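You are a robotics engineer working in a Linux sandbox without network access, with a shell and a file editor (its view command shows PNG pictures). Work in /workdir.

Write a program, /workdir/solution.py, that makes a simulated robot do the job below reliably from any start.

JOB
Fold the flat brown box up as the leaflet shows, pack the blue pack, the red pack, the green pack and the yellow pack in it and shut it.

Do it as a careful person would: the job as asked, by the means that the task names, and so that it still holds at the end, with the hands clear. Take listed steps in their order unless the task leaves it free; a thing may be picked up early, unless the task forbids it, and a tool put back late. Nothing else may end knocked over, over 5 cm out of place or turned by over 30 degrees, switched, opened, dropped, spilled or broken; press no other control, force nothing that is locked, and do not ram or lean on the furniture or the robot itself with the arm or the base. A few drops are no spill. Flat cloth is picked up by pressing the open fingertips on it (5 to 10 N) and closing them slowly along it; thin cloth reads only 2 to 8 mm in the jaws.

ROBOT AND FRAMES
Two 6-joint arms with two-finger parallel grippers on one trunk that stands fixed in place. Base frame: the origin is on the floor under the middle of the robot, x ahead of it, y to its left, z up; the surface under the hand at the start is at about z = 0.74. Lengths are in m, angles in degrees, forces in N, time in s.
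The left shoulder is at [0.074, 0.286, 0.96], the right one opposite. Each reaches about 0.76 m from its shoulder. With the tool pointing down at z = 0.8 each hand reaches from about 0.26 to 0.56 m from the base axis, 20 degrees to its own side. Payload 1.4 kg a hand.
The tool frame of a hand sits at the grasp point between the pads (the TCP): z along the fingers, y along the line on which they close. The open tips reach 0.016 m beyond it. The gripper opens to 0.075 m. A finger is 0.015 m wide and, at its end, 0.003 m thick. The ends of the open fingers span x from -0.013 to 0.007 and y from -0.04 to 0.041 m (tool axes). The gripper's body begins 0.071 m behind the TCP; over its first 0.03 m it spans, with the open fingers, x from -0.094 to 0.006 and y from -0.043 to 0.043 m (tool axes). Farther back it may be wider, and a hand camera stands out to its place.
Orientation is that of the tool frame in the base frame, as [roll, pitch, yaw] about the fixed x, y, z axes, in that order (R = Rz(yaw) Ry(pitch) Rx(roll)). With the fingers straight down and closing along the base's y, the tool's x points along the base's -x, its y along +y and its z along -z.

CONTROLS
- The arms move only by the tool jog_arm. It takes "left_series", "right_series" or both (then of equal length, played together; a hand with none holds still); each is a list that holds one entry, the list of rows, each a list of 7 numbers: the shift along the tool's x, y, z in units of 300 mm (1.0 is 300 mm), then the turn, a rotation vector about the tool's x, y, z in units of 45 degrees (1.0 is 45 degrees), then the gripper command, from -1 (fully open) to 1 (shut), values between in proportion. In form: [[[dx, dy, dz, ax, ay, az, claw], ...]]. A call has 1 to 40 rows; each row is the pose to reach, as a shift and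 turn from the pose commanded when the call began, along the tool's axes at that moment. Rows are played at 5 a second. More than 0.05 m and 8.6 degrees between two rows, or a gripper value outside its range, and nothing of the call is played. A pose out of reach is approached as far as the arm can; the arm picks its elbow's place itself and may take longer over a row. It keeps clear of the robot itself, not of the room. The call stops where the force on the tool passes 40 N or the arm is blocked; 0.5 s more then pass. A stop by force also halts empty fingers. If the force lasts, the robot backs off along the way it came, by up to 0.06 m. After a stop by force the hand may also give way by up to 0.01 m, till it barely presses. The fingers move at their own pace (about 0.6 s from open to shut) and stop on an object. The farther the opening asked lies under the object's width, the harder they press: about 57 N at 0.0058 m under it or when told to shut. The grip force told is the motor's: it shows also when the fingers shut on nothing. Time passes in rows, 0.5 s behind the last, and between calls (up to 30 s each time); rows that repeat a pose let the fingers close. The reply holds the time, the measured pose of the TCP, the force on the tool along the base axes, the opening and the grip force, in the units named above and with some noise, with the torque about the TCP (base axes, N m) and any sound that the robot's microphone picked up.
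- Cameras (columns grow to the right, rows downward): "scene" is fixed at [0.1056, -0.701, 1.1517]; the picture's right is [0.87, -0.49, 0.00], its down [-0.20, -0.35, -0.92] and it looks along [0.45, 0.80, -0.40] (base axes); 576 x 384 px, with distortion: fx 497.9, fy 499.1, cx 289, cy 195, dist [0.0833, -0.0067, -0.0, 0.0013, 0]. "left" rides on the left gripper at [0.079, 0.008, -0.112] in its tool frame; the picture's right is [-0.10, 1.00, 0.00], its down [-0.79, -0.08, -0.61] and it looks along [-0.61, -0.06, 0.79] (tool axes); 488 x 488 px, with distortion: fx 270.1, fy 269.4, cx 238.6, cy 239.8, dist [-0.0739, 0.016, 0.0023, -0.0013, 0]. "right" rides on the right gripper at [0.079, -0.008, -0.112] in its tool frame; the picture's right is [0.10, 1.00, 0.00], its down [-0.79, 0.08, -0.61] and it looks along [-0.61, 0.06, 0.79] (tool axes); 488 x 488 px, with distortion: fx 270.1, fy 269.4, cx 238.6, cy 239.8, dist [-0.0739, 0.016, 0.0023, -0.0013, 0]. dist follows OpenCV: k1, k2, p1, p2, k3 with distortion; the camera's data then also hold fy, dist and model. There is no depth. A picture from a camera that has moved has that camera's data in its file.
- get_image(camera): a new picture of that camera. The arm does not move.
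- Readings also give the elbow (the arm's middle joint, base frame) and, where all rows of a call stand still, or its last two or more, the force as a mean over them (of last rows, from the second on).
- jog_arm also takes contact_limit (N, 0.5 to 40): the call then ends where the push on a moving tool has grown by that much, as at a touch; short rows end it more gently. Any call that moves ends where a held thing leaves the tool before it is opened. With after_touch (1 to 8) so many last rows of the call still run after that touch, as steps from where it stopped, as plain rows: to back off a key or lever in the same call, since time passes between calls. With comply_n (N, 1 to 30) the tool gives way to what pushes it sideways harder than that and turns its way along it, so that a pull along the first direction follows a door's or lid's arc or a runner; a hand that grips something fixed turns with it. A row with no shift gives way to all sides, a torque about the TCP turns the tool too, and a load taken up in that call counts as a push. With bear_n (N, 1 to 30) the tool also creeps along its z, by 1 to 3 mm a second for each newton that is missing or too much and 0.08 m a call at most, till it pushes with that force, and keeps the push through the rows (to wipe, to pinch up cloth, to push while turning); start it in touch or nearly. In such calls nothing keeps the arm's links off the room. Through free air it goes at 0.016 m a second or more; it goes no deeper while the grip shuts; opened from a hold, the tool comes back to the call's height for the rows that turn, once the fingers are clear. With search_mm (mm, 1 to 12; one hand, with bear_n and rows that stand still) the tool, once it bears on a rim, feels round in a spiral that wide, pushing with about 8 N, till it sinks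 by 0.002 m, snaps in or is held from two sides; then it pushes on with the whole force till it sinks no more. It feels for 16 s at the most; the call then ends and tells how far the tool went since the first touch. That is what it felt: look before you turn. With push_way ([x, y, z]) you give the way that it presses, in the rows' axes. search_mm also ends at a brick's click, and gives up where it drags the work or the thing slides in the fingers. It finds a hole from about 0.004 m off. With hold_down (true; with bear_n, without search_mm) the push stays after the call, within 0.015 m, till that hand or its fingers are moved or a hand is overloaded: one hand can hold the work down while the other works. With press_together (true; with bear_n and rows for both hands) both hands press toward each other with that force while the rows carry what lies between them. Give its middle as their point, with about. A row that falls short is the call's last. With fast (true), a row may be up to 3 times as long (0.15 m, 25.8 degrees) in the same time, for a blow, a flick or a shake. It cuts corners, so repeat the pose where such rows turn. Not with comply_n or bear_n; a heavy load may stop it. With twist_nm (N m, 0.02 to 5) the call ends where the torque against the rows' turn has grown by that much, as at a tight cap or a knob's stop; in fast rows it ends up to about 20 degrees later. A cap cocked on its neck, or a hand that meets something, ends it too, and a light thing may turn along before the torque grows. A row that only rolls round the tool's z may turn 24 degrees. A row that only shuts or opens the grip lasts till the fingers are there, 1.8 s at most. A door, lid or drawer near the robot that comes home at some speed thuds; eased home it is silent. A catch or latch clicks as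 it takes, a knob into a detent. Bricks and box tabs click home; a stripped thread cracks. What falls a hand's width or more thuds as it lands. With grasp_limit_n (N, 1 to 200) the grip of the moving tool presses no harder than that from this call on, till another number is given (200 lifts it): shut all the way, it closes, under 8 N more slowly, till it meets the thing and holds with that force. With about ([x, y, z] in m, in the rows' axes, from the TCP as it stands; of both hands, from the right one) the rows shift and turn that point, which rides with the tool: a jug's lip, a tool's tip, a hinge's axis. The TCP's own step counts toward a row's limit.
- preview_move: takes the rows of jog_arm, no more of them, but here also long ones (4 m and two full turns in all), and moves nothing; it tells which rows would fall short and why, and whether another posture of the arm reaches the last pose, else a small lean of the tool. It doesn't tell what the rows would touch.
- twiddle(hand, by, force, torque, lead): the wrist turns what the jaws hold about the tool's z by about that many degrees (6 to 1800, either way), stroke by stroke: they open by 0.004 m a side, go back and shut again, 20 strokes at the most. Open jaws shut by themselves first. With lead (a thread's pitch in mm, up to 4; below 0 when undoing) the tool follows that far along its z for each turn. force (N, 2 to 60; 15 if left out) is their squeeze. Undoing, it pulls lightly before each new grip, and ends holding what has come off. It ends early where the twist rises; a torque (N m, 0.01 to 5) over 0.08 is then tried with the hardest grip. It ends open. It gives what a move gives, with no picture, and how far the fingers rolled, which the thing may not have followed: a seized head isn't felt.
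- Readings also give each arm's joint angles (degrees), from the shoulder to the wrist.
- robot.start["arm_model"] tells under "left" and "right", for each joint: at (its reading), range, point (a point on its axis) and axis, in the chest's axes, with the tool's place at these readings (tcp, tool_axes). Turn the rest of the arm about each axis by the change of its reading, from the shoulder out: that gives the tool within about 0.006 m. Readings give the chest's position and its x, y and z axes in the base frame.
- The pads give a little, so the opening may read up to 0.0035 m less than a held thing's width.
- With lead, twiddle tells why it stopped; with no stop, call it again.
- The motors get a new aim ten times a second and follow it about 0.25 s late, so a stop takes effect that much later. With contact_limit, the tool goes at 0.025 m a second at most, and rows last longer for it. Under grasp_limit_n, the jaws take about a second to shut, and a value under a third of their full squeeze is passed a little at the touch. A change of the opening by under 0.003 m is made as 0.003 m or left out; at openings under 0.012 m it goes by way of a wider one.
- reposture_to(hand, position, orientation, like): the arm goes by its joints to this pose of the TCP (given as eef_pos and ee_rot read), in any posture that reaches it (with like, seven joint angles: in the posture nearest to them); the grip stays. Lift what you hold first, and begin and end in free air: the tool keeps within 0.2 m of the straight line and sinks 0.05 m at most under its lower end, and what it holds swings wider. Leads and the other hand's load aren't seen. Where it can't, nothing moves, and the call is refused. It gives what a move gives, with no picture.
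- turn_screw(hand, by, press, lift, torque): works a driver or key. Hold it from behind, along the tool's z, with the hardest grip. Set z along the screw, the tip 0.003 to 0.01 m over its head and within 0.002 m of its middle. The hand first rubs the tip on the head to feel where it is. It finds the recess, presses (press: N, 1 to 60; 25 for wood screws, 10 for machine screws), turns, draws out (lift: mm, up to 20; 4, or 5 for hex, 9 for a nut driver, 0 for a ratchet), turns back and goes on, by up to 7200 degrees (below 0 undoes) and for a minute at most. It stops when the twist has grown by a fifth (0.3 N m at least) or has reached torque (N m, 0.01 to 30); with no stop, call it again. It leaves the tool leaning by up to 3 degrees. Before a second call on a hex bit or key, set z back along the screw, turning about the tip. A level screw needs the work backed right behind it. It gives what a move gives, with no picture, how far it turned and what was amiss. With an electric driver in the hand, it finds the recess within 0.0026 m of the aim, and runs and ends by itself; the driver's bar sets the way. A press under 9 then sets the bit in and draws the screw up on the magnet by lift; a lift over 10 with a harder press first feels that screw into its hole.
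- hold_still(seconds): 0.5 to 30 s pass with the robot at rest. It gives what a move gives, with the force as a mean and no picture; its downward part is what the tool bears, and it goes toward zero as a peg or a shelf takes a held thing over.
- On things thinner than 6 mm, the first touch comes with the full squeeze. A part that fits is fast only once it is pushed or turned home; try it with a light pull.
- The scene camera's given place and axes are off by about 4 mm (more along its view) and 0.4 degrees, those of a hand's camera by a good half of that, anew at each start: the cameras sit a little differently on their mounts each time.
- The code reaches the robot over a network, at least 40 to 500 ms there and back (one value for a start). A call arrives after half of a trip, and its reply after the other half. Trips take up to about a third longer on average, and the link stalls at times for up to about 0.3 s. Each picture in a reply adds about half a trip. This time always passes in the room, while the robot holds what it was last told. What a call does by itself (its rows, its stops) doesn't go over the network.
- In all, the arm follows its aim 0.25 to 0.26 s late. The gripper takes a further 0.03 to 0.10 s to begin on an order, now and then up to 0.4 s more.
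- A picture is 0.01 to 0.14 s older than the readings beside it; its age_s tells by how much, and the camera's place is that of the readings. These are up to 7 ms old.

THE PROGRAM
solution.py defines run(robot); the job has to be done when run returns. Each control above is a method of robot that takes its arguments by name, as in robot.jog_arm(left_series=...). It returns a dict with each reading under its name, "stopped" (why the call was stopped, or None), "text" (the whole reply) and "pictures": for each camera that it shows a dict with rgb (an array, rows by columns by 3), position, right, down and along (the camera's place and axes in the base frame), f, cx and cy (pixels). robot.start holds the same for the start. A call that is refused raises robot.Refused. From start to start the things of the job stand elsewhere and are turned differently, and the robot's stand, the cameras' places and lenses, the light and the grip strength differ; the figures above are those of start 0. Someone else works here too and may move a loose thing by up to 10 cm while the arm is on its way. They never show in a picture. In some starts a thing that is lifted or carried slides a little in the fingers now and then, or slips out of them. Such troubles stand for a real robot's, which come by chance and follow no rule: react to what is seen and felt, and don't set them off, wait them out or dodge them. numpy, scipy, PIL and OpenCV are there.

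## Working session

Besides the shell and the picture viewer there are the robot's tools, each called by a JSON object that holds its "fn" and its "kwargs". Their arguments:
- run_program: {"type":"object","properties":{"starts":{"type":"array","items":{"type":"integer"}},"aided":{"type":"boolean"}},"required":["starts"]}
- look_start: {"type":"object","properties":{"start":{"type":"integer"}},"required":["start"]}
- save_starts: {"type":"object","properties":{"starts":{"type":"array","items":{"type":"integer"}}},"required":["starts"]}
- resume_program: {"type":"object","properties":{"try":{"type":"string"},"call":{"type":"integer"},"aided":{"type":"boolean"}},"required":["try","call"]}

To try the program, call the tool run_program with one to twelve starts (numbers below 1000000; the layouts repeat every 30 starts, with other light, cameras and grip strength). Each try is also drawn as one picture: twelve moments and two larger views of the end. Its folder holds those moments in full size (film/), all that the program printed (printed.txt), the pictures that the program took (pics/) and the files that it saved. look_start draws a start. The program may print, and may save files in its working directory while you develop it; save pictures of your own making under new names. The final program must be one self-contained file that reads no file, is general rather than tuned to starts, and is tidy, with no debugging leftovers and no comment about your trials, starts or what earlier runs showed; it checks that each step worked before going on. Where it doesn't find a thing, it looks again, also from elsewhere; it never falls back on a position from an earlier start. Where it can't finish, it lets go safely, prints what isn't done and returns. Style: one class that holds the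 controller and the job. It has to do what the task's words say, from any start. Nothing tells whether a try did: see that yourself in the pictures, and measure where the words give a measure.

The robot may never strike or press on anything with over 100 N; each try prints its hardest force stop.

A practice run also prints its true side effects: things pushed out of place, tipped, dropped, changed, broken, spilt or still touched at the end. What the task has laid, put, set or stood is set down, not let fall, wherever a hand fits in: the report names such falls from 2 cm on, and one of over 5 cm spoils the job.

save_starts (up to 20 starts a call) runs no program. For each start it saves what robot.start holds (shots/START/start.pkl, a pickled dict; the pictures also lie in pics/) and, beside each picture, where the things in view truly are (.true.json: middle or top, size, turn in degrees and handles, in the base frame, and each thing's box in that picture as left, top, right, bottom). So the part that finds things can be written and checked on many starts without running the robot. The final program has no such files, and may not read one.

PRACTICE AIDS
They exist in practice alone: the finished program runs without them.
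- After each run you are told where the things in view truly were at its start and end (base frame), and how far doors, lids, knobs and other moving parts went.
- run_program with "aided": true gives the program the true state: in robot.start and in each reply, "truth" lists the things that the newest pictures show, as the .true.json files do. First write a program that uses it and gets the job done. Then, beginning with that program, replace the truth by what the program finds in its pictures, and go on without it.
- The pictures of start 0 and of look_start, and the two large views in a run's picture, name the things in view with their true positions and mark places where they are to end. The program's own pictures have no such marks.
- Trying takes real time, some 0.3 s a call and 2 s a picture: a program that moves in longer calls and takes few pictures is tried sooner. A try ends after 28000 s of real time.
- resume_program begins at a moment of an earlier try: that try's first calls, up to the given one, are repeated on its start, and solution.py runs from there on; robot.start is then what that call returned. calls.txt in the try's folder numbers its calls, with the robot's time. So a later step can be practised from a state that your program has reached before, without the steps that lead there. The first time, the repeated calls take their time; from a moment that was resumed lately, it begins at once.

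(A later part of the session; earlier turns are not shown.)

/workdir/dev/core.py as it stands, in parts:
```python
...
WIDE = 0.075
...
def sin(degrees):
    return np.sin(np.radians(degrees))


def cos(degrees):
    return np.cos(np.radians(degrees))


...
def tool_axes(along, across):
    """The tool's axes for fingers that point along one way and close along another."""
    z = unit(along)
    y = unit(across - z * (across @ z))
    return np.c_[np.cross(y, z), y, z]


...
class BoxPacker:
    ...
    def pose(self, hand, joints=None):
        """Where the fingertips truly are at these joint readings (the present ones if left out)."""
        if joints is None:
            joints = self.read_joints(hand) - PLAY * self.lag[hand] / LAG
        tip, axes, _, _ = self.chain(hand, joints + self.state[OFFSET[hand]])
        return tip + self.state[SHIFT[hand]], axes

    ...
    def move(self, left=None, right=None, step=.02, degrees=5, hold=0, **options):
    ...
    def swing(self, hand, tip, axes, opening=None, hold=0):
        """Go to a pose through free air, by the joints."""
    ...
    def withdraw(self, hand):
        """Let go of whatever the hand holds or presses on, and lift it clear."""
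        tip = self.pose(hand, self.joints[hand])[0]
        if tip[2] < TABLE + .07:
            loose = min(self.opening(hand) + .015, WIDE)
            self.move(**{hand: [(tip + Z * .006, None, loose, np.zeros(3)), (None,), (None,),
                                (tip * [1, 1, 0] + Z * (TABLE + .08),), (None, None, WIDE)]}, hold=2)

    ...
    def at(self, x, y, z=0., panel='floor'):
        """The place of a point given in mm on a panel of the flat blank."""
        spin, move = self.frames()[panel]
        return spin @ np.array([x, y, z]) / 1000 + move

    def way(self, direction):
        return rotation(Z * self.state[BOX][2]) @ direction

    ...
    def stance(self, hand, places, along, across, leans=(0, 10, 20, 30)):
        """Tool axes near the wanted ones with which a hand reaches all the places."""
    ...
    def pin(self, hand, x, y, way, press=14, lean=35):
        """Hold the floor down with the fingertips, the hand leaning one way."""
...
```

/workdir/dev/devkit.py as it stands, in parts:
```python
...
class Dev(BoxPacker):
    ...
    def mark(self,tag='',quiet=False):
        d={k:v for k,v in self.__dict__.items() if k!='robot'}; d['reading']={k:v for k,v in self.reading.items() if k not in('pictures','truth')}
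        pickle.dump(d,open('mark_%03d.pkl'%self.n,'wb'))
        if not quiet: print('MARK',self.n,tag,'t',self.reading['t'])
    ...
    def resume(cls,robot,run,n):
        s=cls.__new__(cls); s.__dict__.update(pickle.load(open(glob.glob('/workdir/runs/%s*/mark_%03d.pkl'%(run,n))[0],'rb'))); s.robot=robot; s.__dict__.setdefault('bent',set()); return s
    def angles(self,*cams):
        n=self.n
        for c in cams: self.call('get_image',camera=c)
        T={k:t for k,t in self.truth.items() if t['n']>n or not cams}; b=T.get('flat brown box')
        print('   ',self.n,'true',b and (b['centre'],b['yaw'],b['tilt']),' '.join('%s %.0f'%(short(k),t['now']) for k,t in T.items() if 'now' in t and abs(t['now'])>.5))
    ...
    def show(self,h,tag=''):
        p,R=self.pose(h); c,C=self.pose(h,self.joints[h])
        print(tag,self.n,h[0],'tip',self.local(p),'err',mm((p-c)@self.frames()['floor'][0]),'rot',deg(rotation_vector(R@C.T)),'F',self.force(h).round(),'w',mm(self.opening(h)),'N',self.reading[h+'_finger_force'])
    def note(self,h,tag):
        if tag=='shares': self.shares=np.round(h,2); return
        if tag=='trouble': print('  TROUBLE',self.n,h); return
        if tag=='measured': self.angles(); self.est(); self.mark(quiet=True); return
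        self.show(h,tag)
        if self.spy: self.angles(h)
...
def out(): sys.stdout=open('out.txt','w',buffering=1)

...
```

```bash
cd /workdir && sed -n 305,650p dev/core.py
```

```text
        for order in orders:
            size = 1e-6
            for hand, (joints, _) in order.items():
                a, b = self.grasp_point(hand, self.sent[hand]), self.grasp_point(hand, joints)
                size = max(size, np.linalg.norm(b[0] - a[0]) / .045,
                           np.linalg.norm(rotation_vector(a[1].T @ b[1])) / .138)
            parts = int(np.ceil(size / (2.5 if options.get('fast') else 1)))
            if ends[-1] + parts > 40:
                break
            ends.append(ends[-1] + parts)
            for hand, (joints, opening) in order.items():
                start, axes = origin[hand]
                for between in np.linspace(self.sent[hand], joints, parts + 1)[1:]:
                    place, tool = self.grasp_point(hand, between)
                    rows[hand].append(np.r_[(place - start) @ axes / .3, rotation_vector(axes.T @ tool) / (np.pi / 4),
                                            np.clip(1 - 2 * opening / WIDE, -1, 1)].tolist())
                self.sent[hand] = joints
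        reply = self.call('jog_arm', **{hand + '_series': [rows[hand]] for hand in rows}, **options)
        row = re.search(r'in row (\d+)', reply['stopped'] or '')
        return max(1, np.searchsorted(ends, int(row[1])) - 1) if row else len(ends) - 1, reply

    def grasp_point(self, hand, joints):
        tip, axes, _, _ = self.chain(hand, joints)
        return tip - TIP * axes[:, 2], axes

    def swing(self, hand, tip, axes, opening=None, hold=0):
        """Go to a pose through free air, by the joints."""
        goal, start = self.reach(hand, tip, axes), self.joints[hand]
        count = int(np.abs((goal - start) * [1.5, 1.5, 1.5, 1, 1, .5]).max() / .12) + 1
        opening = self.aim[hand][0] if opening is None else opening
        parts = np.arange(1, count + 1) / count
        self.play({hand: [(start + (goal - start) * part, opening, np.zeros(6)) for part in parts]},
                  hold, fast=True)

    def withdraw(self, hand):
        """Let go of whatever the hand holds or presses on, and lift it clear."""
        tip = self.pose(hand, self.joints[hand])[0]
        if tip[2] < TABLE + .07:
            loose = min(self.opening(hand) + .015, WIDE)
            self.move(**{hand: [(tip + Z * .006, None, loose, np.zeros(3)), (None,), (None,),
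                                (tip * [1, 1, 0] + Z * (TABLE + .08),), (None, None, WIDE)]}, hold=2)

    def attempt(self, action, hand, *arguments):
        """Do an action; where it is cut short, get the hand clear. Tells whether it ran to its end."""
        try:
            action(hand, *arguments)
            return True
        except Trouble as trouble:
            self.note(trouble, 'trouble')
            self.withdraw(hand)
            return False

    # ---------------------------------------------------------------- the box as a model

    def frames(self, state=None):
        """For each panel, the turn and shift that take it from the flat blank to where it is."""
        state = self.state if state is None else state
        x, y, yaw = state[BOX]
        frames = {'floor': (rotation(Z * yaw), np.array([x, y, TABLE]))}
        for name in FLAPS:
            parent, way, crease, _ = PANELS[name]
            pivot = way * crease / 1000 + Z * CARD / 2
            fold = rotation(np.cross(way, Z) * state[FOLD[name]])
            spin, move = frames[parent]
            frames[name] = (spin @ fold, spin @ (pivot - fold @ pivot) + move)
        return frames

    def at(self, x, y, z=0., panel='floor'):
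        """The place of a point given in mm on a panel of the flat blank."""
        spin, move = self.frames()[panel]
        return spin @ np.array([x, y, z]) / 1000 + move

    def way(self, direction):
        return rotation(Z * self.state[BOX][2]) @ direction

    def fold(self, name):
        """A flap's angle in degrees; the inner wall's takes in the narrow wall top's."""
        return np.degrees(self.state[FOLD[name]] + (self.state[FOLD['wall top']] if name == 'inner wall' else 0))

    # ---------------------------------------------------------------- seeing

    def view(self, camera, picture=None):
        """Take a picture and sort its pixels into card, dark things and the rest."""
        view = dict(picture or self.call('get_image', camera=camera)['pictures'][camera], camera=camera)
        if camera != 'scene':
            view['joints'] = self.read_joints(camera)
            view['play'] = PLAY * self.lag[camera] / LAG
        raw = view['rgb'].astype('f4')
        smooth = cv2.GaussianBlur(raw, (0, 0), 1)
        warmth = (smooth[..., 0] - smooth[..., 2]) / (smooth[..., 0] + smooth[..., 2] + 10)
        bright = smooth.max(2)
        grey = (np.ptp(smooth, axis=2) < .2 * bright) & (bright > np.percentile(bright, 55))
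        balance = np.median(smooth[grey], 0) if grey.sum() > 500 else np.ones(3)
        view['colour'] = smooth * (balance.mean() / balance).astype('f4')
        red, green, blue = view['colour'].transpose(2, 0, 1)
        warmth = (red - blue) / (red + blue + 15)
        hue = (red - green) / np.maximum(red - blue, 1)
        card = (warmth > .11) & (warmth < .55) & (hue > .25) & (hue < .75)
        level = np.percentile(red[card], 70) if card.sum() > 200 else 150
        dark = ((bright < .36 * level) & (warmth < .2)).astype('u1')
        dark = cv2.morphologyEx(dark, cv2.MORPH_OPEN, np.ones((5, 5), 'u1'))
        card &= dark == 0
        ratio = np.median(raw[card, 2] / np.maximum(raw[card, 0], 1)) if card.any() else .6
        view['bright'] = cv2.GaussianBlur(raw.mean(2), (0, 0), .7)
        view['card'], view['dark'] = card.astype('f4'), cv2.dilate(dark, np.ones((5, 5), 'u1')).astype('f4')
        view['greyness'] = cv2.GaussianBlur(raw[..., 2] - ratio * raw[..., 0], (0, 0), .7) / (level * (1 - ratio))
        return view

    def eye(self, view, state=None):
        """The true place and axes of the camera that took a picture."""
        state = self.state if state is None else state
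        camera, place = view['camera'], np.array(view['position'])
        axes = Rotation.from_matrix(np.c_[view['right'], view['down'], view['along']]).as_matrix()
        if camera != 'scene':
            read = self.chain(camera, view['joints'])
            true = self.chain(camera, view['joints'] - view['play'] + state[OFFSET[camera]])
            spin = true[1] @ read[1].T
            place, axes = true[0] + spin @ (place - read[0]) + state[SHIFT[camera]], spin @ axes
        mount = state[MOUNT[camera]]
        return place + axes @ mount[:3], axes @ rotation(mount[3:])

    def outline(self, view, eye, frames):
        """The box's shape in a picture, as a mask."""
        mask = np.zeros(view['card'].shape, 'u1')
        for name, points, _ in RIMS:
            spin, move = frames[name]
            for side in (-CARD / 2, CARD / 2):
                pixels = project(view, eye, (points + Z * side) @ spin.T + move)
                cv2.fillPoly(mask, [np.round(pixels * 8).astype('i4')], 1, shift=3)
        return mask

    def edges(self, view, eye, state):
        """Points of the box's outline in a picture.

        Gives their pixels, the outward normal at each, and how far each moves along it
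        for a shift and turn of the camera and for a change of the box's own state.
        """
        frames = self.frames(state)
        names = np.concatenate([[name] * len(points) for name, points, _ in RIMS])
        points = np.vstack([points @ frames[name][0].T + frames[name][1] for name, points, _ in RIMS])
        outward = np.vstack([normals @ frames[name][0].T for name, _, normals in RIMS])
        up = np.vstack([np.tile(frames[name][0][:, 2], (len(normals), 1)) for name, _, normals in RIMS])
        pixels = project(view, eye, points)
        slope = np.stack([project(view, eye, points + axis * 1e-4) - pixels for axis in (X, Y, Z)], -1) * 1e4
        along = np.einsum('nij,nj->ni', slope, np.cross(up, outward))
        normal = unit(along[:, ::-1] * [1, -1] + 1e-9)
        gradient = np.einsum('ni,nij->nj', normal, slope)
        sign = np.sign((gradient * outward).sum(1))[:, None]
        normal, gradient = normal * sign, gradient * sign
        points = points + up * np.sign((gradient * up).sum(1))[:, None] * CARD / 2
        pixels = project(view, eye, points)
        mask = self.outline(view, eye, frames)
        keep = (points - eye[0]) @ eye[1][:, 2] > .04
        for reach in (2.5, 5):
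            keep &= sample(mask, pixels + normal * reach, 1) == 0
        names, points, pixels, normal, gradient = (a[keep] for a in (names, points, pixels, normal, gradient))
        own = np.zeros((len(points), SIZE))
        own[:, BOX] = np.c_[gradient[:, :2], np.cross(points - frames['floor'][1], gradient)[:, 2]]
        for name in FLAPS:
            moved, flap = names == name, name
            while flap != 'floor':
                parent, way, crease, _ = PANELS[flap]
                spin, move = frames[flap]
                pivot = spin @ (way * crease / 1000 + Z * CARD / 2) + move
                own[moved, FOLD[flap]] = np.cross(points[moved] - pivot, gradient[moved]) @ spin @ np.cross(way, Z)
                flap = parent
        return pixels, normal, -np.c_[gradient, np.cross(points - eye[0], gradient)], own

    def twists(self, view):
        """How the camera of a picture shifts and turns with each part of the state."""
        place, axes = self.eye(view)
        twists = np.zeros((6, SIZE))
        for part in (MOUNT, OFFSET, SHIFT):
            for i in range(SIZE)[part.get(view['camera'], slice(0))]:
                other = self.eye(view, self.state + np.eye(SIZE)[i] * 1e-5)
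                twists[:, i] = np.r_[other[0] - place, rotation_vector(other[1] @ axes.T)] * 1e5
        return twists

    def seek_edge(self, view, pixels, normal, reach):
        """How far along their normals the card's edge lies from these pixels, and where it was found."""
        offsets = np.arange(-reach - 1, reach + 1.1, .5)
        line = pixels[:, None] + offsets[:, None] * normal[:, None]
        level = sample(view['greyness'], line, np.nan)
        rise = np.nan_to_num(level[:, 2:] - level[:, :-2])
        line, offsets = line[:, 1:-1], offsets[1:-1]
        valid = sample(view['card'], line - 3 * normal[:, None]) * (1 - sample(view['dark'], line, 1))
        score = rise * valid / (1 + (offsets / reach) ** 2)
        rows, best = np.arange(len(pixels)), score[:, 1:-1].argmax(1) + 1
        a, b, c = (rise[rows, best + i] for i in (-1, 0, 1))
        miss = offsets[best] + np.clip(.25 * (a - c) / np.minimum(a - 2 * b + c, -1e-6), -.5, .5)
        return miss, score[rows, best] > .05

    def fit(self, views, known, start):
        """Refine the state by the box's outline in pictures.

        The state's covariance is given, and each picture's camera is allowed a small error of its
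        own. Gives the share of the outline that agrees in each, the new state and its covariance.
        """
        size = SIZE + 6 * len(views)
        doubt = np.diag(np.r_[np.zeros(SIZE), np.tile([.0007] * 3 + [.003] * 3, len(views))] ** 2)
        doubt[:SIZE, :SIZE] = known
        prior = np.pad(self.state, (0, size - SIZE))
        state = np.pad(start, (0, size - SIZE))
        twists = [np.c_[self.twists(view), np.eye(6, size - SIZE, 6 * i)] for i, view in enumerate(views)]
        for wide in (30, 20, 13, 8, 5, 3, 3):
            parts = []
            for i, view in enumerate(views):
                reach = max(3, wide * .4) if view['camera'] == 'scene' else wide
                (place, axes), own_error = self.eye(view, state), state[SIZE + 6 * i:]
                pixels, normal, by_camera, own = self.edges(
                    view, (place + own_error[:3], rotation(own_error[3:6]) @ axes), state)
                noise = np.hypot(.7, .0007 * np.linalg.norm(by_camera[:, :3], axis=1)) * max(1, reach / 5)
                parts.append((by_camera @ twists[i] + np.pad(own, ((0, 0), (0, size - SIZE))),
                              *self.seek_edge(view, pixels, normal, reach), noise,
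                              np.full(len(own), .4 + reach / 5), sample(view['dark'], pixels, 1) < .5,
                              np.full(len(own), i)))
            slopes, miss, found, noise, slack, visible, source = map(np.concatenate, zip(*parts))
            step = np.zeros(size)
            for _ in range(4):
                weighted = slopes.T * found / noise ** 2 / (1 + ((miss - slopes @ step) / slack) ** 2)
                after = np.linalg.solve(np.eye(size) + doubt @ weighted @ slopes, doubt)
                step = prior - state + after @ weighted @ (miss + slopes @ (state - prior))
            state = state + step
        agreed = found & (np.abs(miss - slopes @ step) < 1.3)
        shares = [agreed[source == i].sum() / max(visible[source == i].sum(), 40) for i in range(len(views))]
        return shares, state[:SIZE], (after + after.T)[:SIZE, :SIZE] / 2

    def overlap(self, view, state):
        """How well the box's shape covers the card in a picture."""
        mask = self.outline(view, self.eye(view, state), self.frames(state))
        return (mask * (view['card'] - .5) * (1 - view['dark'])).sum()

    def flutes(self, view, state, name):
        """How plainly the dashes of the card's flutes show where a flap's upward cut edges would be."""
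        spin, move = self.frames(state)[name]
        eye = self.eye(view, state)
        points, normals = rim_points(PANELS[name][3], .001)
        points, normals = points @ spin.T + move, normals @ spin.T
        pixels = project(view, eye, points)
        level = np.log(sample(view['bright'], pixels, np.nan) + 10)
        change = np.abs(level - np.roll(level, 2))
        facing = (normals[:, 2] > .3) & ((unit(eye[0] - points) * normals).sum(1) > .15)
        return np.minimum(np.nan_to_num(change[facing]), .25).sum() / max(facing.sum(), 30)

    def measure(self, views, names=(), learn=False, span=(-10, 125)):
        """Find the box and the angles of the named flaps anew. Tells whether the pictures agree.

        With learn, they also correct what is known of the cameras and the arms.
        """
        spread = np.zeros(SIZE)
        spread[BOX] = .01, .01, .08
        for name in FLAPS:
            spread[FOLD[name]] = np.radians(10 if name in names and 'ear' not in name else 3 if name in self.bent else 0)
        known, before = np.diag(spread ** 2), self.state.copy()
        if learn:
            known[:BOX.start, :BOX.start] = self.doubt
        found = before
        for _ in range(2):
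            for name in names:
                angles = np.radians(np.arange(*span, 2.5 if 'ear' in name else 5))
                trials = np.tile(found, (len(angles), 1))
                trials[:, FOLD[name]] = angles
                found = max(trials, key=lambda trial: sum(
                    self.flutes(view, trial, name) if 'ear' in name else self.overlap(view, trial)
                    for view in views))
                self.state[FOLD[name]] = found[FOLD[name]]
            shares, found, after = self.fit(views, known, found)
        self.note(shares, 'shares')
        good = np.median([share for share, view in zip(shares, views) if view['camera'] != 'scene']) > .5
        self.state = found if good else before
        if good and learn:
            self.doubt = after[:BOX.start, :BOX.start]
        return good

    def search(self, views, radius, turns):
        """Look for the box within a radius of where it was, by its shape as cast on the table."""
        cell, half = .005, 90
        ticks = np.arange(-half - int(radius / cell), half + int(radius / cell) + 1) * cell
        centre = self.at(0, 0)
        ground = centre + np.stack([*np.meshgrid(ticks, ticks), np.zeros((len(ticks),) * 2)], -1)
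        sights = []
        for view in views:
            eye = self.eye(view)
            seen = sample((view['card'] - .5) * (1 - view['dark']), project(view, eye, ground))
            sights.append((eye[0], (seen * ((ground - eye[0]) @ eye[1][:, 2] > .05)).astype('f4')))
        found = []
        for angle in turns:
            trial = self.state.copy()
            trial[BOX][2] += np.radians(angle)
            frames, score = self.frames(trial), 0
            for place, seen in sights:
                shape = np.zeros((2 * half + 1,) * 2, 'f4')
                for name, points, _ in RIMS:
                    rays = points @ frames[name][0].T + frames[name][1] - place
                    cast = place + rays * (TABLE + CARD - place[2]) / np.minimum(rays[:, 2:], -.02) - centre
                    cv2.fillPoly(shape, [np.round(cast[:, :2] / cell + half).astype('i4')], 1)
                score = score + cv2.matchTemplate(seen, shape, cv2.TM_CCORR)
            _, best, _, corner = cv2.minMaxLoc(score)
            trial[BOX][:2] += (np.array(corner) - int(radius / cell)) * cell
            found.append((best, trial))
        self.state = max(found, key=lambda entry: entry[0])[1]

    def sight_fingertips(self, hand, views):
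        """Correct a hand camera's mount by where the open fingertips show in its pictures."""
        def expected(state):
            tip, axes = self.pose(hand, views[0]['joints'] - views[0]['play'])
            tips = tip + np.array([[.006, -.0396, 0], [.006, .0396, 0]]) @ axes.T
            return project(views[0], self.eye(views[0], state), tips)

        grid, seen = np.mgrid[-24:24:.25, -24:24:.25][::-1].transpose(1, 2, 0), []
        for view in views:
            image, tips = cv2.GaussianBlur(view['rgb'].astype('f4').max(2), (0, 0), .6), []
            for guess in expected(self.state):
                patch = sample(image, guess + grid)
                light, dark = np.median(patch[:30]), np.percentile(patch[-20:], 10)
                parts = cv2.connectedComponents((patch < (light + dark) / 2).astype('u1'))[1]
                finger = parts == np.bincount(parts[-1], minlength=2)[1:].argmax() + 1
                top = finger.any(1).argmax()
                if top > 0 and light > 2 * dark:
                    tips.append(guess + [grid[top:top + 12][finger[top:top + 12], 0].mean(), grid[top, 0, 1]])
            if len(tips) == 2:
                seen.append(tips)
        if len(seen) > 2:
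            slopes = np.zeros((4, BOX.start))
            for i in range(SIZE)[MOUNT[hand]]:
                slopes[:, i] = (expected(self.state + np.eye(SIZE)[i] * 1e-5) - expected(self.state)).ravel() * 1e5
            gain = self.doubt @ slopes.T @ np.linalg.inv(slopes @ self.doubt @ slopes.T + .5 * np.eye(4))
            self.state[:BOX.start] += gain @ (np.median(seen, 0) - expected(self.state)).ravel()
            self.doubt -= gain @ slopes @ self.doubt

    def look(self, hand, target, distance=.26, rolls=(0, 40, -40, 80, -80), tilts=(0, 12, 24, 36)):
        """Bring a hand's camera over a point and take a picture."""
        away = unit((target - self.arm[hand]['points'][0]) * [1, 1, 0])
        for tilt in tilts:
            for roll in rolls:
                axes = turn(np.cross(away, Z), tilt) @ turn(Z, roll) @ tool_axes(-Z, np.cross(Z, away))
                tip = target - axes @ (distance * np.array([-.36, 0, .93]) + [.079, 0, -.128])
                if tip[0] > .29 and self.posture(hand, tip, axes, margin=.06) is not None:
                    self.swing(hand, tip, axes, WIDE, hold=2)
                    return self.view(hand)
        raise Trouble('the %s hand cannot look at %s' % (hand, target.round(3)))

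    def park(self, hand):
        side = 1 if hand == 'left' else -1
        self.swing(hand, np.array([.33, .4 * side, .94]), tool_axes(-Z + .2 * X, Y), WIDE)
```

```bash
cd /workdir && ls runs | tail -8; ls runs/050_start14; ls runs/050_start14/film; ls dev; ls start0 start0/pics
```

```text
043_start14
044_start14
045_start14
046_start14
047_start14
048_start14
049_start14
050_start14
calls.txt
film
film.png
mark_243.pkl
mark_250.pkl
mark_256.pkl
mark_268.pkl
mark_275.pkl
mark_281.pkl
mark_293.pkl
mark_300.pkl
mark_306.pkl
mark_318.pkl
out.txt
pics
printed.txt
solution.py
view_242_left.pkl
view_243_scene.pkl
view_249_left.pkl
view_250_scene.pkl
view_255_left.pkl
view_256_scene.pkl
view_267_left.pkl
view_268_scene.pkl
view_274_left.pkl
view_275_scene.pkl
view_280_left.pkl
view_281_scene.pkl
view_292_left.pkl
view_293_scene.pkl
view_299_left.pkl
view_300_scene.pkl
view_305_left.pkl
view_306_scene.pkl
view_317_left.pkl
view_318_scene.pkl
00_422s.png
01_445s.png
02_448s.png
03_464s.png
04_477s.png
05_496s.png
06_525s.png
07_544s.png
08_559s.png
09_573s.png
10_592s.png
11_592s.png
__pycache__
an1.py
an10.py
an2.py
an3.py
an4.py
an5.py
an6.py
an7.py
an8.py
an9.py
cal1.pkl
cal1.py
cal1b.pkl
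cal2.py
cal3.py
core.py
core_037.py
core_041.py
devkit.py
flat.py
lib.py
mont.py
shape.py
t1.py
tr.py
start0:
pics

start0/pics:
000_left.json
000_left.png
000_right.json
000_right.png
000_scene.json
000_scene.png
```

View /workdir/runs/050_start14/film/11_592s.png

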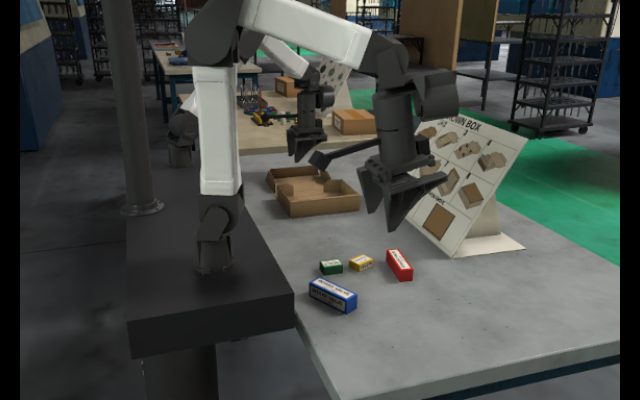

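View /workdir/start0/pics/000_scene.png

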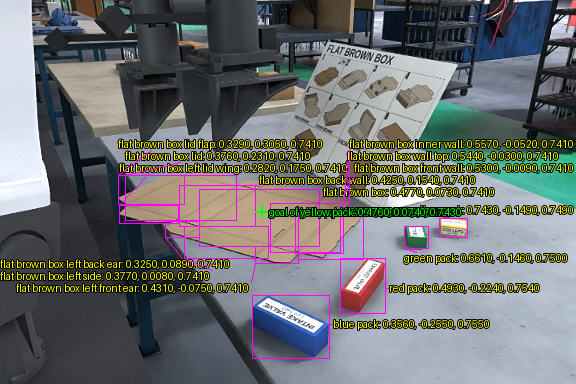

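```bash
cd /workdir && cat runs/050_start14/out.txt | tail -30; cat runs/050_start14/printed.txt | tail -20; cat shots/14/pics/000_scene.true.json | head -c 5000
```

```text
    286 true ([0.411, 0.188, 0.742], -1.0, 0) LLW 100 LBE 74 RLW 161 IW 93 LS 89 RS 89 RBE 79
flat 287 l tip [ 51.1 196.2  -5.9] err [ -5.4  -3.8 -10.2] rot [-1.7  1.6  0.1] F [ 1. -0. 25.] w 18.8 N 0.0
    288 true ([0.411, 0.188, 0.742], -1.0, 0) LLW 100 LBE 74 RLW 169 IW 93 LS 89 RS 89 RBE 79
flat 289 l tip [ 52.  196.5  -5.1] err [-4.5 -3.5 -8.4] rot [-1.5  0.8  0.4] F [-1.  0. 25.] w 19.9 N 0.8
    290 true ([0.411, 0.188, 0.742], -1.0, 0) LLW 100 LBE 74 RLW 172 IW 93 LS 89 RS 89 RBE 79
    293 true ([0.41, 0.188, 0.742], -1.0, 0) LLW 100 LBE 74 RLW 99 IW 93 WT 86 LFE 90 FW 89 LS 89 RFE 90 RS 89 RBE 79
    est [0.82 0.93] [0.4102 0.1895] -0.7 FW 90 WT 90 IW 180 LS 89 LFE 90 LBE 80 LLW 101 RS 89 RFE 90 RBE 77 RLW 100
(array([ 92., 200.,   0.]), (1, 0), 36)
MARK 293 right lid wing t 543.6
== lid flap
top 296 l tip [ -0.8 234.7   4.4] err [ -0.8 -13.3 -14.8] rot [-3.5 -0.8  0.2] F [-1.  2. 30.] w 18.8 N 0.0
    297 true ([0.411, 0.191, 0.742], -1.0, 0) LF 27 LLW 100 LBE 74 RLW 99 IW 93 LS 89 RS 89 RBE 79
    300 true ([0.411, 0.191, 0.742], -1.0, 0) LF 27 LLW 100 LBE 74 RLW 99 IW 93 WT 86 LFE 90 FW 89 LS 89 RFE 90 RS 89 RBE 79
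    est [0.95 0.94] [0.4106 0.1916] -0.8 FW 90 WT 90 IW 180 LF 27 LS 89 LFE 90 LBE 80 LLW 103 RS 89 RFE 90 RBE 77 RLW 99
top 302 l tip [ -0.4 228.4   3.6] err [ -0.4 -15.5 -15.6] rot [-3.5 -0.9  0.1] F [-1.  1. 28.] w 15.2 N 0.0
    303 true ([0.411, 0.194, 0.742], -1.0, 0) LF 160 LLW 100 LBE 74 RLW 99 IW 93 LS 89 RS 89 RBE 79
    306 true ([0.411, 0.194, 0.742], -1.0, 0) LF 82 LLW 100 LBE 74 RLW 99 IW 93 WT 86 LFE 90 FW 89 LS 89 RFE 90 RS 89 RBE 79
    est [1.01 0.95] [0.4105 0.1944] -0.7 FW 90 WT 90 IW 180 LF 85 LS 89 LFE 90 LBE 80 LLW 103 RS 89 RFE 90 RBE 77 RLW 98
closed 308 l tip [ -0.4 218.    2.5] err [-0.4 -2.9 -4.3] rot [-1.1 -0.2  0. ] F [-1.  3. 29.] w 18.1 N 0.0
    309 true ([0.412, 0.194, 0.742], -1.0, 0) LF 164 LLW 100 LBE 74 RLW 99 IW 93 LS 89 RS 89 RBE 79
flat 310 l tip [  0.3 216.8   1. ] err [ 0.3 -4.5 -4.5] rot [-1.4 -0.1  0.1] F [-1.  3. 23.] w 17.7 N 0.1
    311 true ([0.412, 0.194, 0.742], -1.0, 0) LF 169 LLW 100 LBE 74 RLW 99 IW 93 LS 89 RS 89 RBE 79
flat 312 l tip [  0.3 217.2   0.6] err [ 0.3 -4.5 -3.7] rot [0.1 0.3 0.2] F [-2.  1. 26.] w 19.2 N 2.8
    313 true ([0.412, 0.194, 0.742], -1.0, 0) LF 172 LLW 100 LBE 74 RLW 99 IW 93 LS 89 RS 89 RBE 79
flat 314 l tip [  0.3 217.9   1.6] err [ 0.3 -3.8 -1.7] rot [0.3 0.7 0.1] F [-2.  1. 27.] w 19.0 N 1.4
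    315 true ([0.412, 0.194, 0.742], -1.0, 0) LF 172 LLW 100 LBE 74 RLW 99 IW 93 LS 89 RS 89 RBE 79
    318 true ([0.412, 0.194, 0.742], -1.0, 0) LF 101 LLW 100 LBE 74 RLW 99 IW 93 WT 86 LFE 90 FW 89 LS 89 RFE 90 RS 89 RBE 79
    est [0.91 0.96] [0.4113 0.194 ] -0.7 FW 90 WT 90 IW 180 LF 102 LS 89 LFE 90 LBE 80 LLW 104 RS 89 RFE 90 RBE 78 RLW 98
(array([  0., 257.,   0.]), (1, 0), 36)
MARK 318 lid flap t 591.4
{"time_s": 0.0, "things": [{"name": "flat brown box", "centre": [0.405, 0.094, 0.741], "size": [0.193, 0.148, 0.003], "yaw": -2.0, "tilt": 0, "foot_top_z": [0.74, 0.743], "box": [255, 197, 337, 225]}, {"name": "blue pack", "centre": [0.277, -0.298, 0.755], "size": [0.096, 0.031, 0.031], "yaw": -61.0, "tilt": 0, "foot_top_z": [0.74, 0.771], "box": [277, 266, 324, 302]}, {"name": "flat brown box inside", "top": [0.405, 0.095, 0.743], "size": [0.166, 0.111], "yaw": -2.0}, {"name": "red pack", "centre": [0.456, -0.223, 0.754], "size": [0.096, 0.028, 0.028], "yaw": 81.0, "tilt": 0, "foot_top_z": [0.74, 0.768], "box": [351, 238, 378, 271]}, {"name": "green pack", "centre": [0.317, -0.181, 0.75], "size": [0.042, 0.032, 0.02], "yaw": 179.0, "tilt": 0, "foot_top_z": [0.74, 0.76], "box": [287, 248, 310, 265]}, {"name": "yellow pack", "centre": [0.385, -0.183, 0.749], "size": [0.042, 0.032, 0.018], "yaw": 22.0, "tilt": 0, "foot_top_z": [0.74, 0.758], "box": [315, 244, 339, 262]}, {"name": "flat brown box left side", "centre": [0.285, 0.097, 0.741], "moves": "turns", "axis": [0.03, 1.0, 0.0], "pivot": [0.308, 0.097, 0.741], "now": 0.0, "shut_open": [90.0, 0.0], "box": [238, 203, 267, 226]}, {"name": "flat brown box left front ear", "centre": [0.282, -0.002, 0.741], "handles": [[0.291, -0.024, 0.741]], "moves": "turns", "axis": [-1.0, 0.03, 0.0], "pivot": [0.283, 0.027, 0.741],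 "now": -0.0, "shut_open": [90.0, 0.0], "box": [251, 223, 271, 235]}, {"name": "flat brown box left back ear", "centre": [0.289, 0.194, 0.741], "handles": [[0.298, 0.212, 0.741]], "moves": "turns", "axis": [1.0, -0.03, 0.0], "pivot": [0.287, 0.168, 0.741], "now": 0.0, "shut_open": [90.0, 0.0], "box": [237, 197, 253, 205]}, {"name": "flat brown box front wall", "centre": [0.402, -0.003, 0.741], "moves": "turns", "axis": [-1.0, 0.03, 0.0], "pivot": [0.402, 0.02, 0.741], "now": -0.0, "shut_open": [90.0, 0.0], "box": [267, 216, 344, 232]}, {"name": "flat brown box wall top", "centre": [0.401, -0.029, 0.741], "moves": "turns", "axis": [-1.0, 0.03, 0.0], "pivot": [0.401, -0.025, 0.741], "now": -0.0, "shut_open": [90.0, 0.0], "box": [273, 222, 343, 232]}, {"name": "flat brown box inner wall", "centre": [0.4, -0.054, 0.741], "handles": [[0.399, -0.068, 0.741]], "moves": "turns", "axis": [-1.0, 0.03, 0.0], "pivot": [0.401, -0.032, 0.741], "now": 0.0, "shut_open": [90.0, 0.0], "box": [274, 223, 349, 240]}, {"name": "flat brown box back wall", "centre": [0.408, 0.19, 0.741], "moves": "turns", "axis": [1.0, -0.03, 0.0], "pivot": [0.407, 0.168, 0.741], "now": -0.0, "shut_open": [90.0, 0.0], "box": [251, 191, 318, 203]}, {"name": "flat brown box left lid wing", "centre": [0.302, 0.288, 0.741], "handles": [[0.29, 0.299, 0.741]], "moves": "turns", "axis": [0.03, 1.0, 0.0], "pivot": [0.319, 0.285, 0.741], "now": 0.0, "shut_open": [90.0, 0.0], "box": [231, 183, 251, 197]}, {"name": "flat brown box right side", "centre": [0.524, 0.09, 0.741], "moves": "turns", "axis": [-0.03, -1.0, 0.0], "pivot": [0.501, 0.091, 0.741], "now": 0.0, "shut_open": [90.0, 0.0], "box": [319, 195, 352, 216]}, {"name": "flat brown box right front ear", "centre": [0.52, -0.009, 0.741], "handles": [[0.515, -0.031, 0.741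]], "moves": "turns", "axis": [-1.0, 0.03, 0.0], "pivot": [0.522, 0.019, 0.741], "now": -0.0, "shut_open": [90.0, 0.0], "box": [338, 213, 357, 225]}]}
```

```bash
cd /workdir && cat > solution.py <<'EOF'
import sys; sys.path.insert(0,'/workdir/dev')
from devkit import *
def lidway(b,wall,lid,s,tilt,radial=0.,push=0.,off=0.,width=WIDE,x=0):
    Yb=b.way(Y); d=cos(wall+lid)*Yb+sin(wall+lid)*Z; n=-sin(wall+lid)*Yb+cos(wall+lid)*Z
    p=b.at(x,74+45*cos(wall),1.5+45*sin(wall))+d*s/1000-n*(1.5+off)/1000
    across=cos(tilt)*Yb-sin(tilt)*Z
    axes=tool_axes(-sin(tilt)*Yb-cos(tilt)*Z,across)
    F=-radial*d+push*n
    return p-across*width/2,axes,width,np.r_[F,np.cross(across*width/2,F)]
def run(robot):
    out(); b=Dev.resume(robot,'050_start14',318)
    W=lambda *a,**k: lidway(b,*a,**k)
    b.swing('left',*W(0,0,150,20,off=-70)[:3])
    b.pin('right',0,-22,b.way(-Y),16,30); b.note('right','pinned')
    b.move(left=[W(0,0,150,20,off=-20),W(0,0,150,20,off=-6),W(0,0,150,20,off=-1.5,push=-3)],step=.012); b.note('left','down')
    b.move(left=[W(0,0,139.5,20,off=-1.5,push=-2),W(0,0,139.5,20,off=-1.5,radial=5,push=-1)],step=.005,hold=2); b.note('left','in')
    for a in ((5,0,139,25,5,1),(15,2,138,30,4,1.5),(30,4,137,30,4,1.5),(45,6,133,25,2,1.5),(60,8,125,15,1,1.5),(80,10,118,5,0,1.5),(90,15,115,0,0,1.5)):
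        b.move(left=W(*a),step=.012); b.note('left',str(a))
    b.move(left=(None,),hold=10)
    for a in ((70,10,118,5),(50,5,118,25),(40,0,125,30),(40,0,170,30)):
        b.move(left=W(*a),step=.015); b.note('left',str(a))
    b.angles('scene'); b.mark('raised')
EOF
```

```text
(no output)
```

{"fn": "resume_program", "kwargs": {"try": "050_start14", "call": 318, "aided": true}}

```text
start 14: the program ran to its end; ended at 625 s after 32 calls; force stops 0; side effects: kit box roll is still touched; picture: runs/051_start14/film.png
truly, at the start (base frame, m): flat brown box middle [0.405, 0.094, 0.741], turned -2.0 degrees; blue pack middle [0.277, -0.298, 0.755], turned -61.0 degrees; flat brown box inside top [0.405, 0.095, 0.743], turned -2.0 degrees; red pack middle [0.456, -0.223, 0.754], turned 81.0 degrees; green pack middle [0.317, -0.181, 0.75], turned 179.0 degrees; yellow pack middle [0.385, -0.183, 0.749], turned 22.0 degrees; flat brown box left side middle [0.285, 0.097, 0.741], turned to 0.0 degrees (shut 90.0, open 0.0); flat brown box left front ear middle [0.282, -0.002, 0.741], turned to -0.0 degrees (shut 90.0, open 0.0); flat brown box left back ear middle [0.289, 0.194, 0.741], turned to 0.0 degrees (shut 90.0, open 0.0); flat brown box front wall middle [0.402, -0.003, 0.741], turned to -0.0 degrees (shut 90.0, open 0.0); flat brown box wall top middle [0.401, -0.029, 0.741], turned to -0.0 degrees (shut 90.0, open 0.0); flat brown box inner wall middle [0.4, -0.054, 0.741], turned to 0.0 degrees (shut 90.0, open 0.0); flat brown box back wall middle [0.408, 0.19, 0.741], turned to -0.0 degrees (shut 90.0, open 0.0); flat brown box left lid wing middle [0.302, 0.288, 0.741], turned to 0.0 degrees (shut 90.0, open 0.0);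 flat brown box right side middle [0.524, 0.09, 0.741], turned to 0.0 degrees (shut 90.0, open 0.0); flat brown box right front ear middle [0.52, -0.009, 0.741], turned to -0.0 degrees (shut 90.0, open 0.0)
truly, at the end (base frame, m): flat brown box middle [0.412, 0.194, 0.742], turned -1.0 degrees; blue pack middle [0.277, -0.298, 0.755], turned -61.0 degrees; flat brown box inside top [0.412, 0.195, 0.743], turned -1.0 degrees; red pack middle [0.456, -0.223, 0.754], turned 81.0 degrees; green pack middle [0.317, -0.181, 0.75], turned 179.0 degrees; yellow pack middle [0.385, -0.183, 0.749], turned 22.0 degrees; flat brown box inner wall middle [0.411, 0.126, 0.764], turned to 91.0 degrees (shut 90.0, open 0.0); flat brown box wall top middle [0.411, 0.124, 0.786], turned to 89.6 degrees (shut 90.0, open 0.0); flat brown box front wall middle [0.41, 0.12, 0.764], turned to 90.5 degrees (shut 90.0, open 0.0); flat brown box left front ear middle [0.342, 0.124, 0.764], turned to 90.0 degrees (shut 90.0, open 0.0); flat brown box right side middle [0.509, 0.192, 0.764], turned to 89.2 degrees (shut 90.0, open 0.0); flat brown box left side middle [0.315, 0.195, 0.764], turned to 89.2 degrees (shut 90.0, open 0.0); flat brown box right back ear middle [0.485, 0.268, 0.764], turned to 78.7 degrees (shut 90.0, open 0.0); flat brown box lid flap middle [0.416, 0.439, 0.792], turned to 100.7 degrees (shut 90.0, open 0.0); flat brown box back wall middle [0.413, 0.29, 0.742], turned to -0.1 degrees (shut 90.0, open 0.0); flat brown box left back ear middle [0.341, 0.272, 0.764], turned to 74.4 degrees (shut 90.0, open 0.0)
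truly, parts that move: flat brown box left side turns from 90 (shut) to 0 (open) degrees: 0 at the start, 0 to 89.2 on the way, 89.2 at the end; flat brown box left front ear turns from 90 (shut) to 0 (open) degrees: -0 at the start, -0 to 90 on the way, 90 at the end; flat brown box left back ear turns from 90 (shut) to 0 (open) degrees: 0 at the start, 0 to 74.4 on the way, 74.4 at the end; flat brown box front wall turns from 90 (shut) to 0 (open) degrees: -0 at the start, -0 to 90.7 on the way, 90.5 at the end; flat brown box wall top turns from 90 (shut) to 0 (open) degrees: -0 at the start, -0 to 89.6 on the way, 89.6 at the end; flat brown box inner wall turns from 90 (shut) to 0 (open) degrees: 0 at the start, 0 to 122.3 on the way, 91 at the end; flat brown box back wall turns from 90 (shut) to 0 (open) degrees: -0 at the start, -0.6 to -0 on the way, -0.1 at the end; flat brown box left lid wing turns from 90 (shut) to 0 (open) degrees: 0 at the start, 0 to 172 on the way, 100.3 at the end
```

```bash
cd /workdir && ./o
```

```text
#### /workdir/runs/051_start14
pin camera side [-0.9941  0.0123 -0.1075]
pinned 321 r tip [ -0.2 -20.9  13.4] err [-0.2  1.1 10.4] rot [ 1.  -0.3  0.1] F [-2. -0. 24.] w 2.7 N 0.0
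    322 true ([0.412, 0.194, 0.742], -1.0, 0) LF 101 IW 93 WT 88 FW 91 LS 89 RFE 90 RS 89 RBE 79
down 323 l tip [ -2.2 233.7  12.6] err [-2.2 -0.1 -1.7] rot [-0.   0.1 -0. ] F [1. 2. 9.] w 74.7 N 0.1
    324 true ([0.412, 0.194, 0.742], -1.0, 0) LF 101 LLW 100 RLW 99 IW 92 WT 89 FW 90 LS 89 RFE 90 RS 89
in 325 l tip [ -0.9 220.   13. ] err [-0.9 -3.3 -1.3] rot [-0.6 -0.2  0.2] F [1. 5. 1.] w 75.0 N 1.3
    326 true ([0.412, 0.194, 0.742], -1.0, 0) LF 101 LLW 100 RLW 99 IW 91 WT 89 FW 91 LS 89 RFE 90 RS 89
(5, 0, 139, 25, 5, 1) 327 l tip [  0.2 218.8  34.9] err [ 0.2 -4.7  3. ] rot [-0.6  0.5  0.4] F [-2.  3.  0.] w 75.0 N 1.2
    328 true ([0.412, 0.194, 0.741], -1.0, 0) LF 101 LLW 100 LID 4 RLW 99 IW 91 WT 89 FW 91 LS 89 RFE 90 RS 89
(15, 2, 138, 30, 4, 1.5) 329 l tip [  0.5 213.5  68.6] err [ 0.5 -3.9 -2.2] rot [-0.2  0.3  0.1] F [-0.  3. -1.] w 75.0 N 0.9
    330 true ([0.412, 0.194, 0.742], -1.0, 0) LF 101 LLW 100 LID 9 IW 91 WT 89 LFE 90 FW 90 LS 89 RFE 90 RS 89
(30, 4, 137, 30, 4, 1.5) 331 l tip [  0.3 191.1 114.9] err [ 0.3 -3.8 -3.3] rot [-0.6  0.2 -0.3] F [0. 3. 0.] w 75.0 N 0.6
    332 true ([0.412, 0.194, 0.742], -1.0, 0) LF 101 LLW 100 LID 26 RLW 99 IW 91 WT 89 LFE 90 FW 90 LS 89 RS 89
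(45, 6, 133, 25, 2, 1.5) 333 l tip [  0.7 151.2 147.4] err [ 0.7 -5.5 -4.2] rot [-1.8  0.2 -0.3] F [ 2.  2. -0.] w 74.9 N 0.6
    334 true ([0.412, 0.194, 0.742], -1.0, 0) LF 101 LLW 100 LID 47 RLW 99 IW 91 WT 89 LFE 90 FW 91 LS 89 RS 89
(60, 8, 125, 15, 1, 1.5) 335 l tip [ -1.6  99.9 163.9] err [-1.6 -8.6 -1.6] rot [-2.6  0.5 -0.6] F [1. 0. 1.] w 74.9 N 0.0
    336 true ([0.412, 0.194, 0.742], -1.0, 0) LID 14 LBE 74 IW 91 WT 90 LFE 90 FW 90 LS 89 RS 89 RBE 79
(80, 10, 118, 5, 0, 1.5) 337 l tip [  0.5  36.7 167.8] err [ 0.5 -9.3  0.7] rot [-2.   0.1 -0.8] F [-1.  1.  1.] w 74.9 N 0.1
    338 true ([0.412, 0.194, 0.742], -1.0, 0) LID 14 LBE 74 IW 91 WT 90 LFE 90 FW 90 LS 89 RS 89 RBE 79
(90, 15, 115, 0, 0, 1.5) 339 l tip [ -0.2   0.8 157.1] err [-0.2 -7.4 -0.9] rot [-1.8  0.1 -0.5] F [-2. -0. -1.] w 74.9 N 0.1
    340 true ([0.412, 0.194, 0.742], -1.0, 0) LID 14 LBE 74 IW 91 WT 90 LFE 90 FW 90 LS 89 RS 89 RBE 79
(70, 10, 118, 5) 342 l tip [ -2.8  76.1 158. ] err [0. 0. 0.] rot [0. 0. 0.] F [2. 0. 0.] w 74.9 N 0.1
    343 true ([0.412, 0.194, 0.742], -1.0, 0) LID 14 LBE 74 IW 91 WT 90 LFE 90 FW 90 LS 89 RS 89 RBE 79
(50, 5, 118, 25) 344 l tip [ -1.  142.5 148.2] err [0. 0. 0.] rot [0. 0. 0.] F [-1. -2.  1.] w 74.9 N 0.1
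    345 true ([0.412, 0.194, 0.742], -1.0, 0) LF 101 LBE 74 IW 91 WT 90 LFE 90 FW 90 LS 89 RS 89 RBE 79
(40, 0, 125, 30) 346 l tip [ -0.5 174.  127.1] err [0. 0. 0.] rot [0. 0. 0.] F [-3. -0.  0.] w 74.9 N 0.1
    347 true ([0.412, 0.194, 0.742], -1.0, 0) LF 101 LID 14 IW 91 WT 90 LFE 90 FW 90 LS 89 RS 89 RBE 79
(40, 0, 170, 30) 348 l tip [  3.6 207.3 158. ] err [0. 0. 0.] rot [0. 0. 0.] F [-1. -1. -0.] w 74.9 N 0.1
    349 true ([0.412, 0.194, 0.742], -1.0, 0) LF 101 LBE 74 IW 91 WT 90 LFE 90 FW 90 LS 89 RS 89 RBE 79
    350 true ([0.412, 0.194, 0.742], -1.0, 0) LF 101 LBE 74 IW 91 WT 90 LFE 90 FW 90 LS 89 RS 89 RBE 79
MARK 350 raised t 624.5
```

```bash
cd /workdir && cat > solution.py <<'EOF'
import sys; sys.path.insert(0,'/workdir/dev')
from devkit import *
def lidway(b,wall,lid,s,tilt,radial=0.,push=0.,off=0.,width=.003,x=20):
    Yb=b.way(Y); d=cos(wall+lid)*Yb+sin(wall+lid)*Z; n=-sin(wall+lid)*Yb+cos(wall+lid)*Z
    p=b.at(x,74+45*cos(wall),1.5+45*sin(wall))+d*s/1000-n*(3+off)/1000
    across=cos(tilt)*Yb-sin(tilt)*Z
    axes=tool_axes(-sin(tilt)*Yb-cos(tilt)*Z,across)
    return p,axes,width,-radial*d+push*n
def run(robot):
    out(); b=Dev.resume(robot,'051_start14',350)
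    W=lambda *a,**k: lidway(b,*a,**k)
    b.withdraw('right')
    b.move(right=(b.pose('right')[0]+Z*.03,))
    axes=b.stance('right',[b.at(-60,-73,50)],-cos(40)*Z+sin(40)*b.way(Y),(b.way(Y),-b.way(Y)))
    b.move(right=[(b.at(-60,-80,90),axes,.007),(b.at(-60,-80,52),),(b.at(-60,-72,48),),(b.at(-60,-72,46),None,None,-14*Z)],step=.008,hold=2)
    b.note('right','pinned')
    b.move(left=[W(0,40,175,45),W(0,14,165,50,off=10),W(0,14,130,50,off=8)]); b.note('left','under')
    for a in ((5,25,120,50,0,1),(20,32,110,50,0,1),(40,42,100,35,0,1.5),(60,55,100,20,0,1.5),(72,65,100,15,0,2),(80,75,100,15,0,2),(85,82,100,15,0,2),(88,87,100,15,0,3),(90,90,100,15,0,6),(90,90,100,15,-2,12)):
        b.move(left=W(*a),step=.012,hold=1); b.show('left',str(a)); b.angles('scene','right'); b.mark(quiet=True)
    b.move(left=(None,),hold=10)
    b.move(left=[(None,None,None,np.zeros(3)),W(90,90,100,15,off=10)],step=.004); b.angles('scene','right')
    b.move(left=W(90,90,100,15,off=70),step=.01,hold=5); b.angles('scene','right')
    b.mark('raised')
EOF
```

```text
(no output)
```

{"fn": "resume_program", "kwargs": {"try": "051_start14", "call": 350, "aided": true}}

```text
start 14: the program crashed; ended at 636 s after 4 calls; force stops 0; side effects: kit box front is still touched; kit box roll is still touched; kit box inner is still touched; picture: runs/052_start14/film.png
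truly, at the start (base frame, m): flat brown box middle [0.405, 0.094, 0.741], turned -2.0 degrees; blue pack middle [0.277, -0.298, 0.755], turned -61.0 degrees; flat brown box inside top [0.405, 0.095, 0.743], turned -2.0 degrees; red pack middle [0.456, -0.223, 0.754], turned 81.0 degrees; green pack middle [0.317, -0.181, 0.75], turned 179.0 degrees; yellow pack middle [0.385, -0.183, 0.749], turned 22.0 degrees; flat brown box left side middle [0.285, 0.097, 0.741], turned to 0.0 degrees (shut 90.0, open 0.0); flat brown box left front ear middle [0.282, -0.002, 0.741], turned to -0.0 degrees (shut 90.0, open 0.0); flat brown box left back ear middle [0.289, 0.194, 0.741], turned to 0.0 degrees (shut 90.0, open 0.0); flat brown box front wall middle [0.402, -0.003, 0.741], turned to -0.0 degrees (shut 90.0, open 0.0); flat brown box wall top middle [0.401, -0.029, 0.741], turned to -0.0 degrees (shut 90.0, open 0.0); flat brown box inner wall middle [0.4, -0.054, 0.741], turned to 0.0 degrees (shut 90.0, open 0.0); flat brown box back wall middle [0.408, 0.19, 0.741], turned to -0.0 degrees (shut 90.0, open 0.0); flat brown box left lid wing middle [0.302, 0.288, 0.741], turned to 0.0 degrees (shut 90.0, open 0.0); flat brown box right side middle [0.524, 0.09, 0.741], turned to 0.0 degrees (shut 90.0, open 0.0); flat brown box right front ear middle [0.52, -0.009, 0.741], turned to -0.0 degrees (shut 90.0, open 0.0)
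truly, at the end (base frame, m): flat brown box middle [0.408, 0.189, 0.742], turned -2.0 degrees; blue pack middle [0.277, -0.298, 0.755], turned -61.0 degrees; flat brown box inside top [0.408, 0.19, 0.743], turned -2.0 degrees; red pack middle [0.456, -0.223, 0.754], turned 81.0 degrees; green pack middle [0.317, -0.181, 0.75], turned 179.0 degrees; yellow pack middle [0.385, -0.183, 0.749], turned 22.0 degrees; flat brown box wall top middle [0.406, 0.118, 0.787], turned to 90.2 degrees (shut 90.0, open 0.0); flat brown box front wall middle [0.406, 0.115, 0.764], turned to 89.6 degrees (shut 90.0, open 0.0); flat brown box left side middle [0.311, 0.191, 0.764], turned to 89.3 degrees (shut 90.0, open 0.0); flat brown box lid flap middle [0.414, 0.433, 0.794], turned to 100.7 degrees (shut 90.0, open 0.0); flat brown box lid middle [0.413, 0.375, 0.76], turned to 15.3 degrees (shut 90.0, open 0.0); flat brown box left back ear middle [0.338, 0.268, 0.764], turned to 74.4 degrees (shut 90.0, open 0.0); flat brown box left lid wing middle [0.324, 0.375, 0.777], turned to 100.3 degrees (shut 90.0, open 0.0); flat brown box right lid wing middle [0.502, 0.37, 0.777], turned to 98.6 degrees (shut 90.0, open 0.0); flat brown box right side middle [0.504, 0.186, 0.764], turned to 89.3 degrees (shut 90.0, open 0.0); flat brown box back wall middle [0.41, 0.286, 0.742], turned to -0.1 degrees (shut 90.0, open 0.0)
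truly, parts that move: flat brown box left side turns from 90 (shut) to 0 (open) degrees: 0 at the start, 0 to 89.3 on the way, 89.3 at the end; flat brown box left front ear turns from 90 (shut) to 0 (open) degrees: -0 at the start, -0 to -0 on the way, -0 at the end; flat brown box left back ear turns from 90 (shut) to 0 (open) degrees: 0 at the start, 0 to 74.4 on the way, 74.4 at the end; flat brown box front wall turns from 90 (shut) to 0 (open) degrees: -0 at the start, -0 to 90.6 on the way, 89.6 at the end; flat brown box wall top turns from 90 (shut) to 0 (open) degrees: -0 at the start, -0 to 90.2 on the way, 90.2 at the end; flat brown box inner wall turns from 90 (shut) to 0 (open) degrees: 0 at the start, 0 to 0 on the way, 0 at the end; flat brown box back wall turns from 90 (shut) to 0 (open) degrees: -0 at the start, -0.5 to 12.7 on the way, -0.1 at the end; flat brown box left lid wing turns from 90 (shut) to 0 (open) degrees: 0 at the start, 0 to 100.3 on the way, 100.3 at the end
Traceback (most recent call last):
  File "solution.py", line 17, in run
    b.move(left=[W(0,40,175,45),W(0,14,165,50,off=10),W(0,14,130,50,off=8)]); b.note('left','under')
    ~~~~~~^^^^^^^^^^^^^^^^^^^^^^^^^^^^^^^^^^^^^^^^^^^^^^^^^^^^^^^^^^^^^^^^^^
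  File "/workdir/dev/core.py", line 272, in move
    return self.play({hand: self.plan(hand, way, counts) for hand, way in ways.items()}, hold, **options)
                            ~~~~~~~~~^^^^^^^^^^^^^^^^^^^
  File "/workdir/dev/core.py", line 257, in plan
    joints = self.reach(hand, a[0] + (b[0] - a[0]) * part, a[1] @ rotation(swing * part), joints)
  File "/workdir/dev/core.py", line 237, in reach
    raise Trouble('the %s hand does not reach %s' % (hand, tip.round(3)))
core.Trouble: the left hand does not reach [0.435 0.471 0.785]
```

```bash
cd /workdir && ./o
```

```text
#### /workdir/runs/052_start14
pinned 353 r tip [-60.3 -77.3  37.9] err [-0.3 -5.3 -8.1] rot [-1.8  0.2 -0.6] F [-2. -3. 15.] w 11.0 N 6.2
    354 true ([0.408, 0.189, 0.742], -2.0, 0) LF 101 LLW 100 LID 15 LBE 74 RLW 99 WT 90 FW 90 LS 89 RS 89
  File "/workdir/dev/core.py", line 272, in move
    return self.play({hand: self.plan(hand, way, counts) for hand, way in ways.items()}, hold, **options)
                            ~~~~~~~~~^^^^^^^^^^^^^^^^^^^
  File "/workdir/dev/core.py", line 257, in plan
    joints = self.reach(hand, a[0] + (b[0] - a[0]) * part, a[1] @ rotation(swing * part), joints)
  File "/workdir/dev/core.py", line 237, in reach
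    raise Trouble('the %s hand does not reach %s' % (hand, tip.round(3)))
core.Trouble: the left hand does not reach [0.435 0.471 0.785]
```

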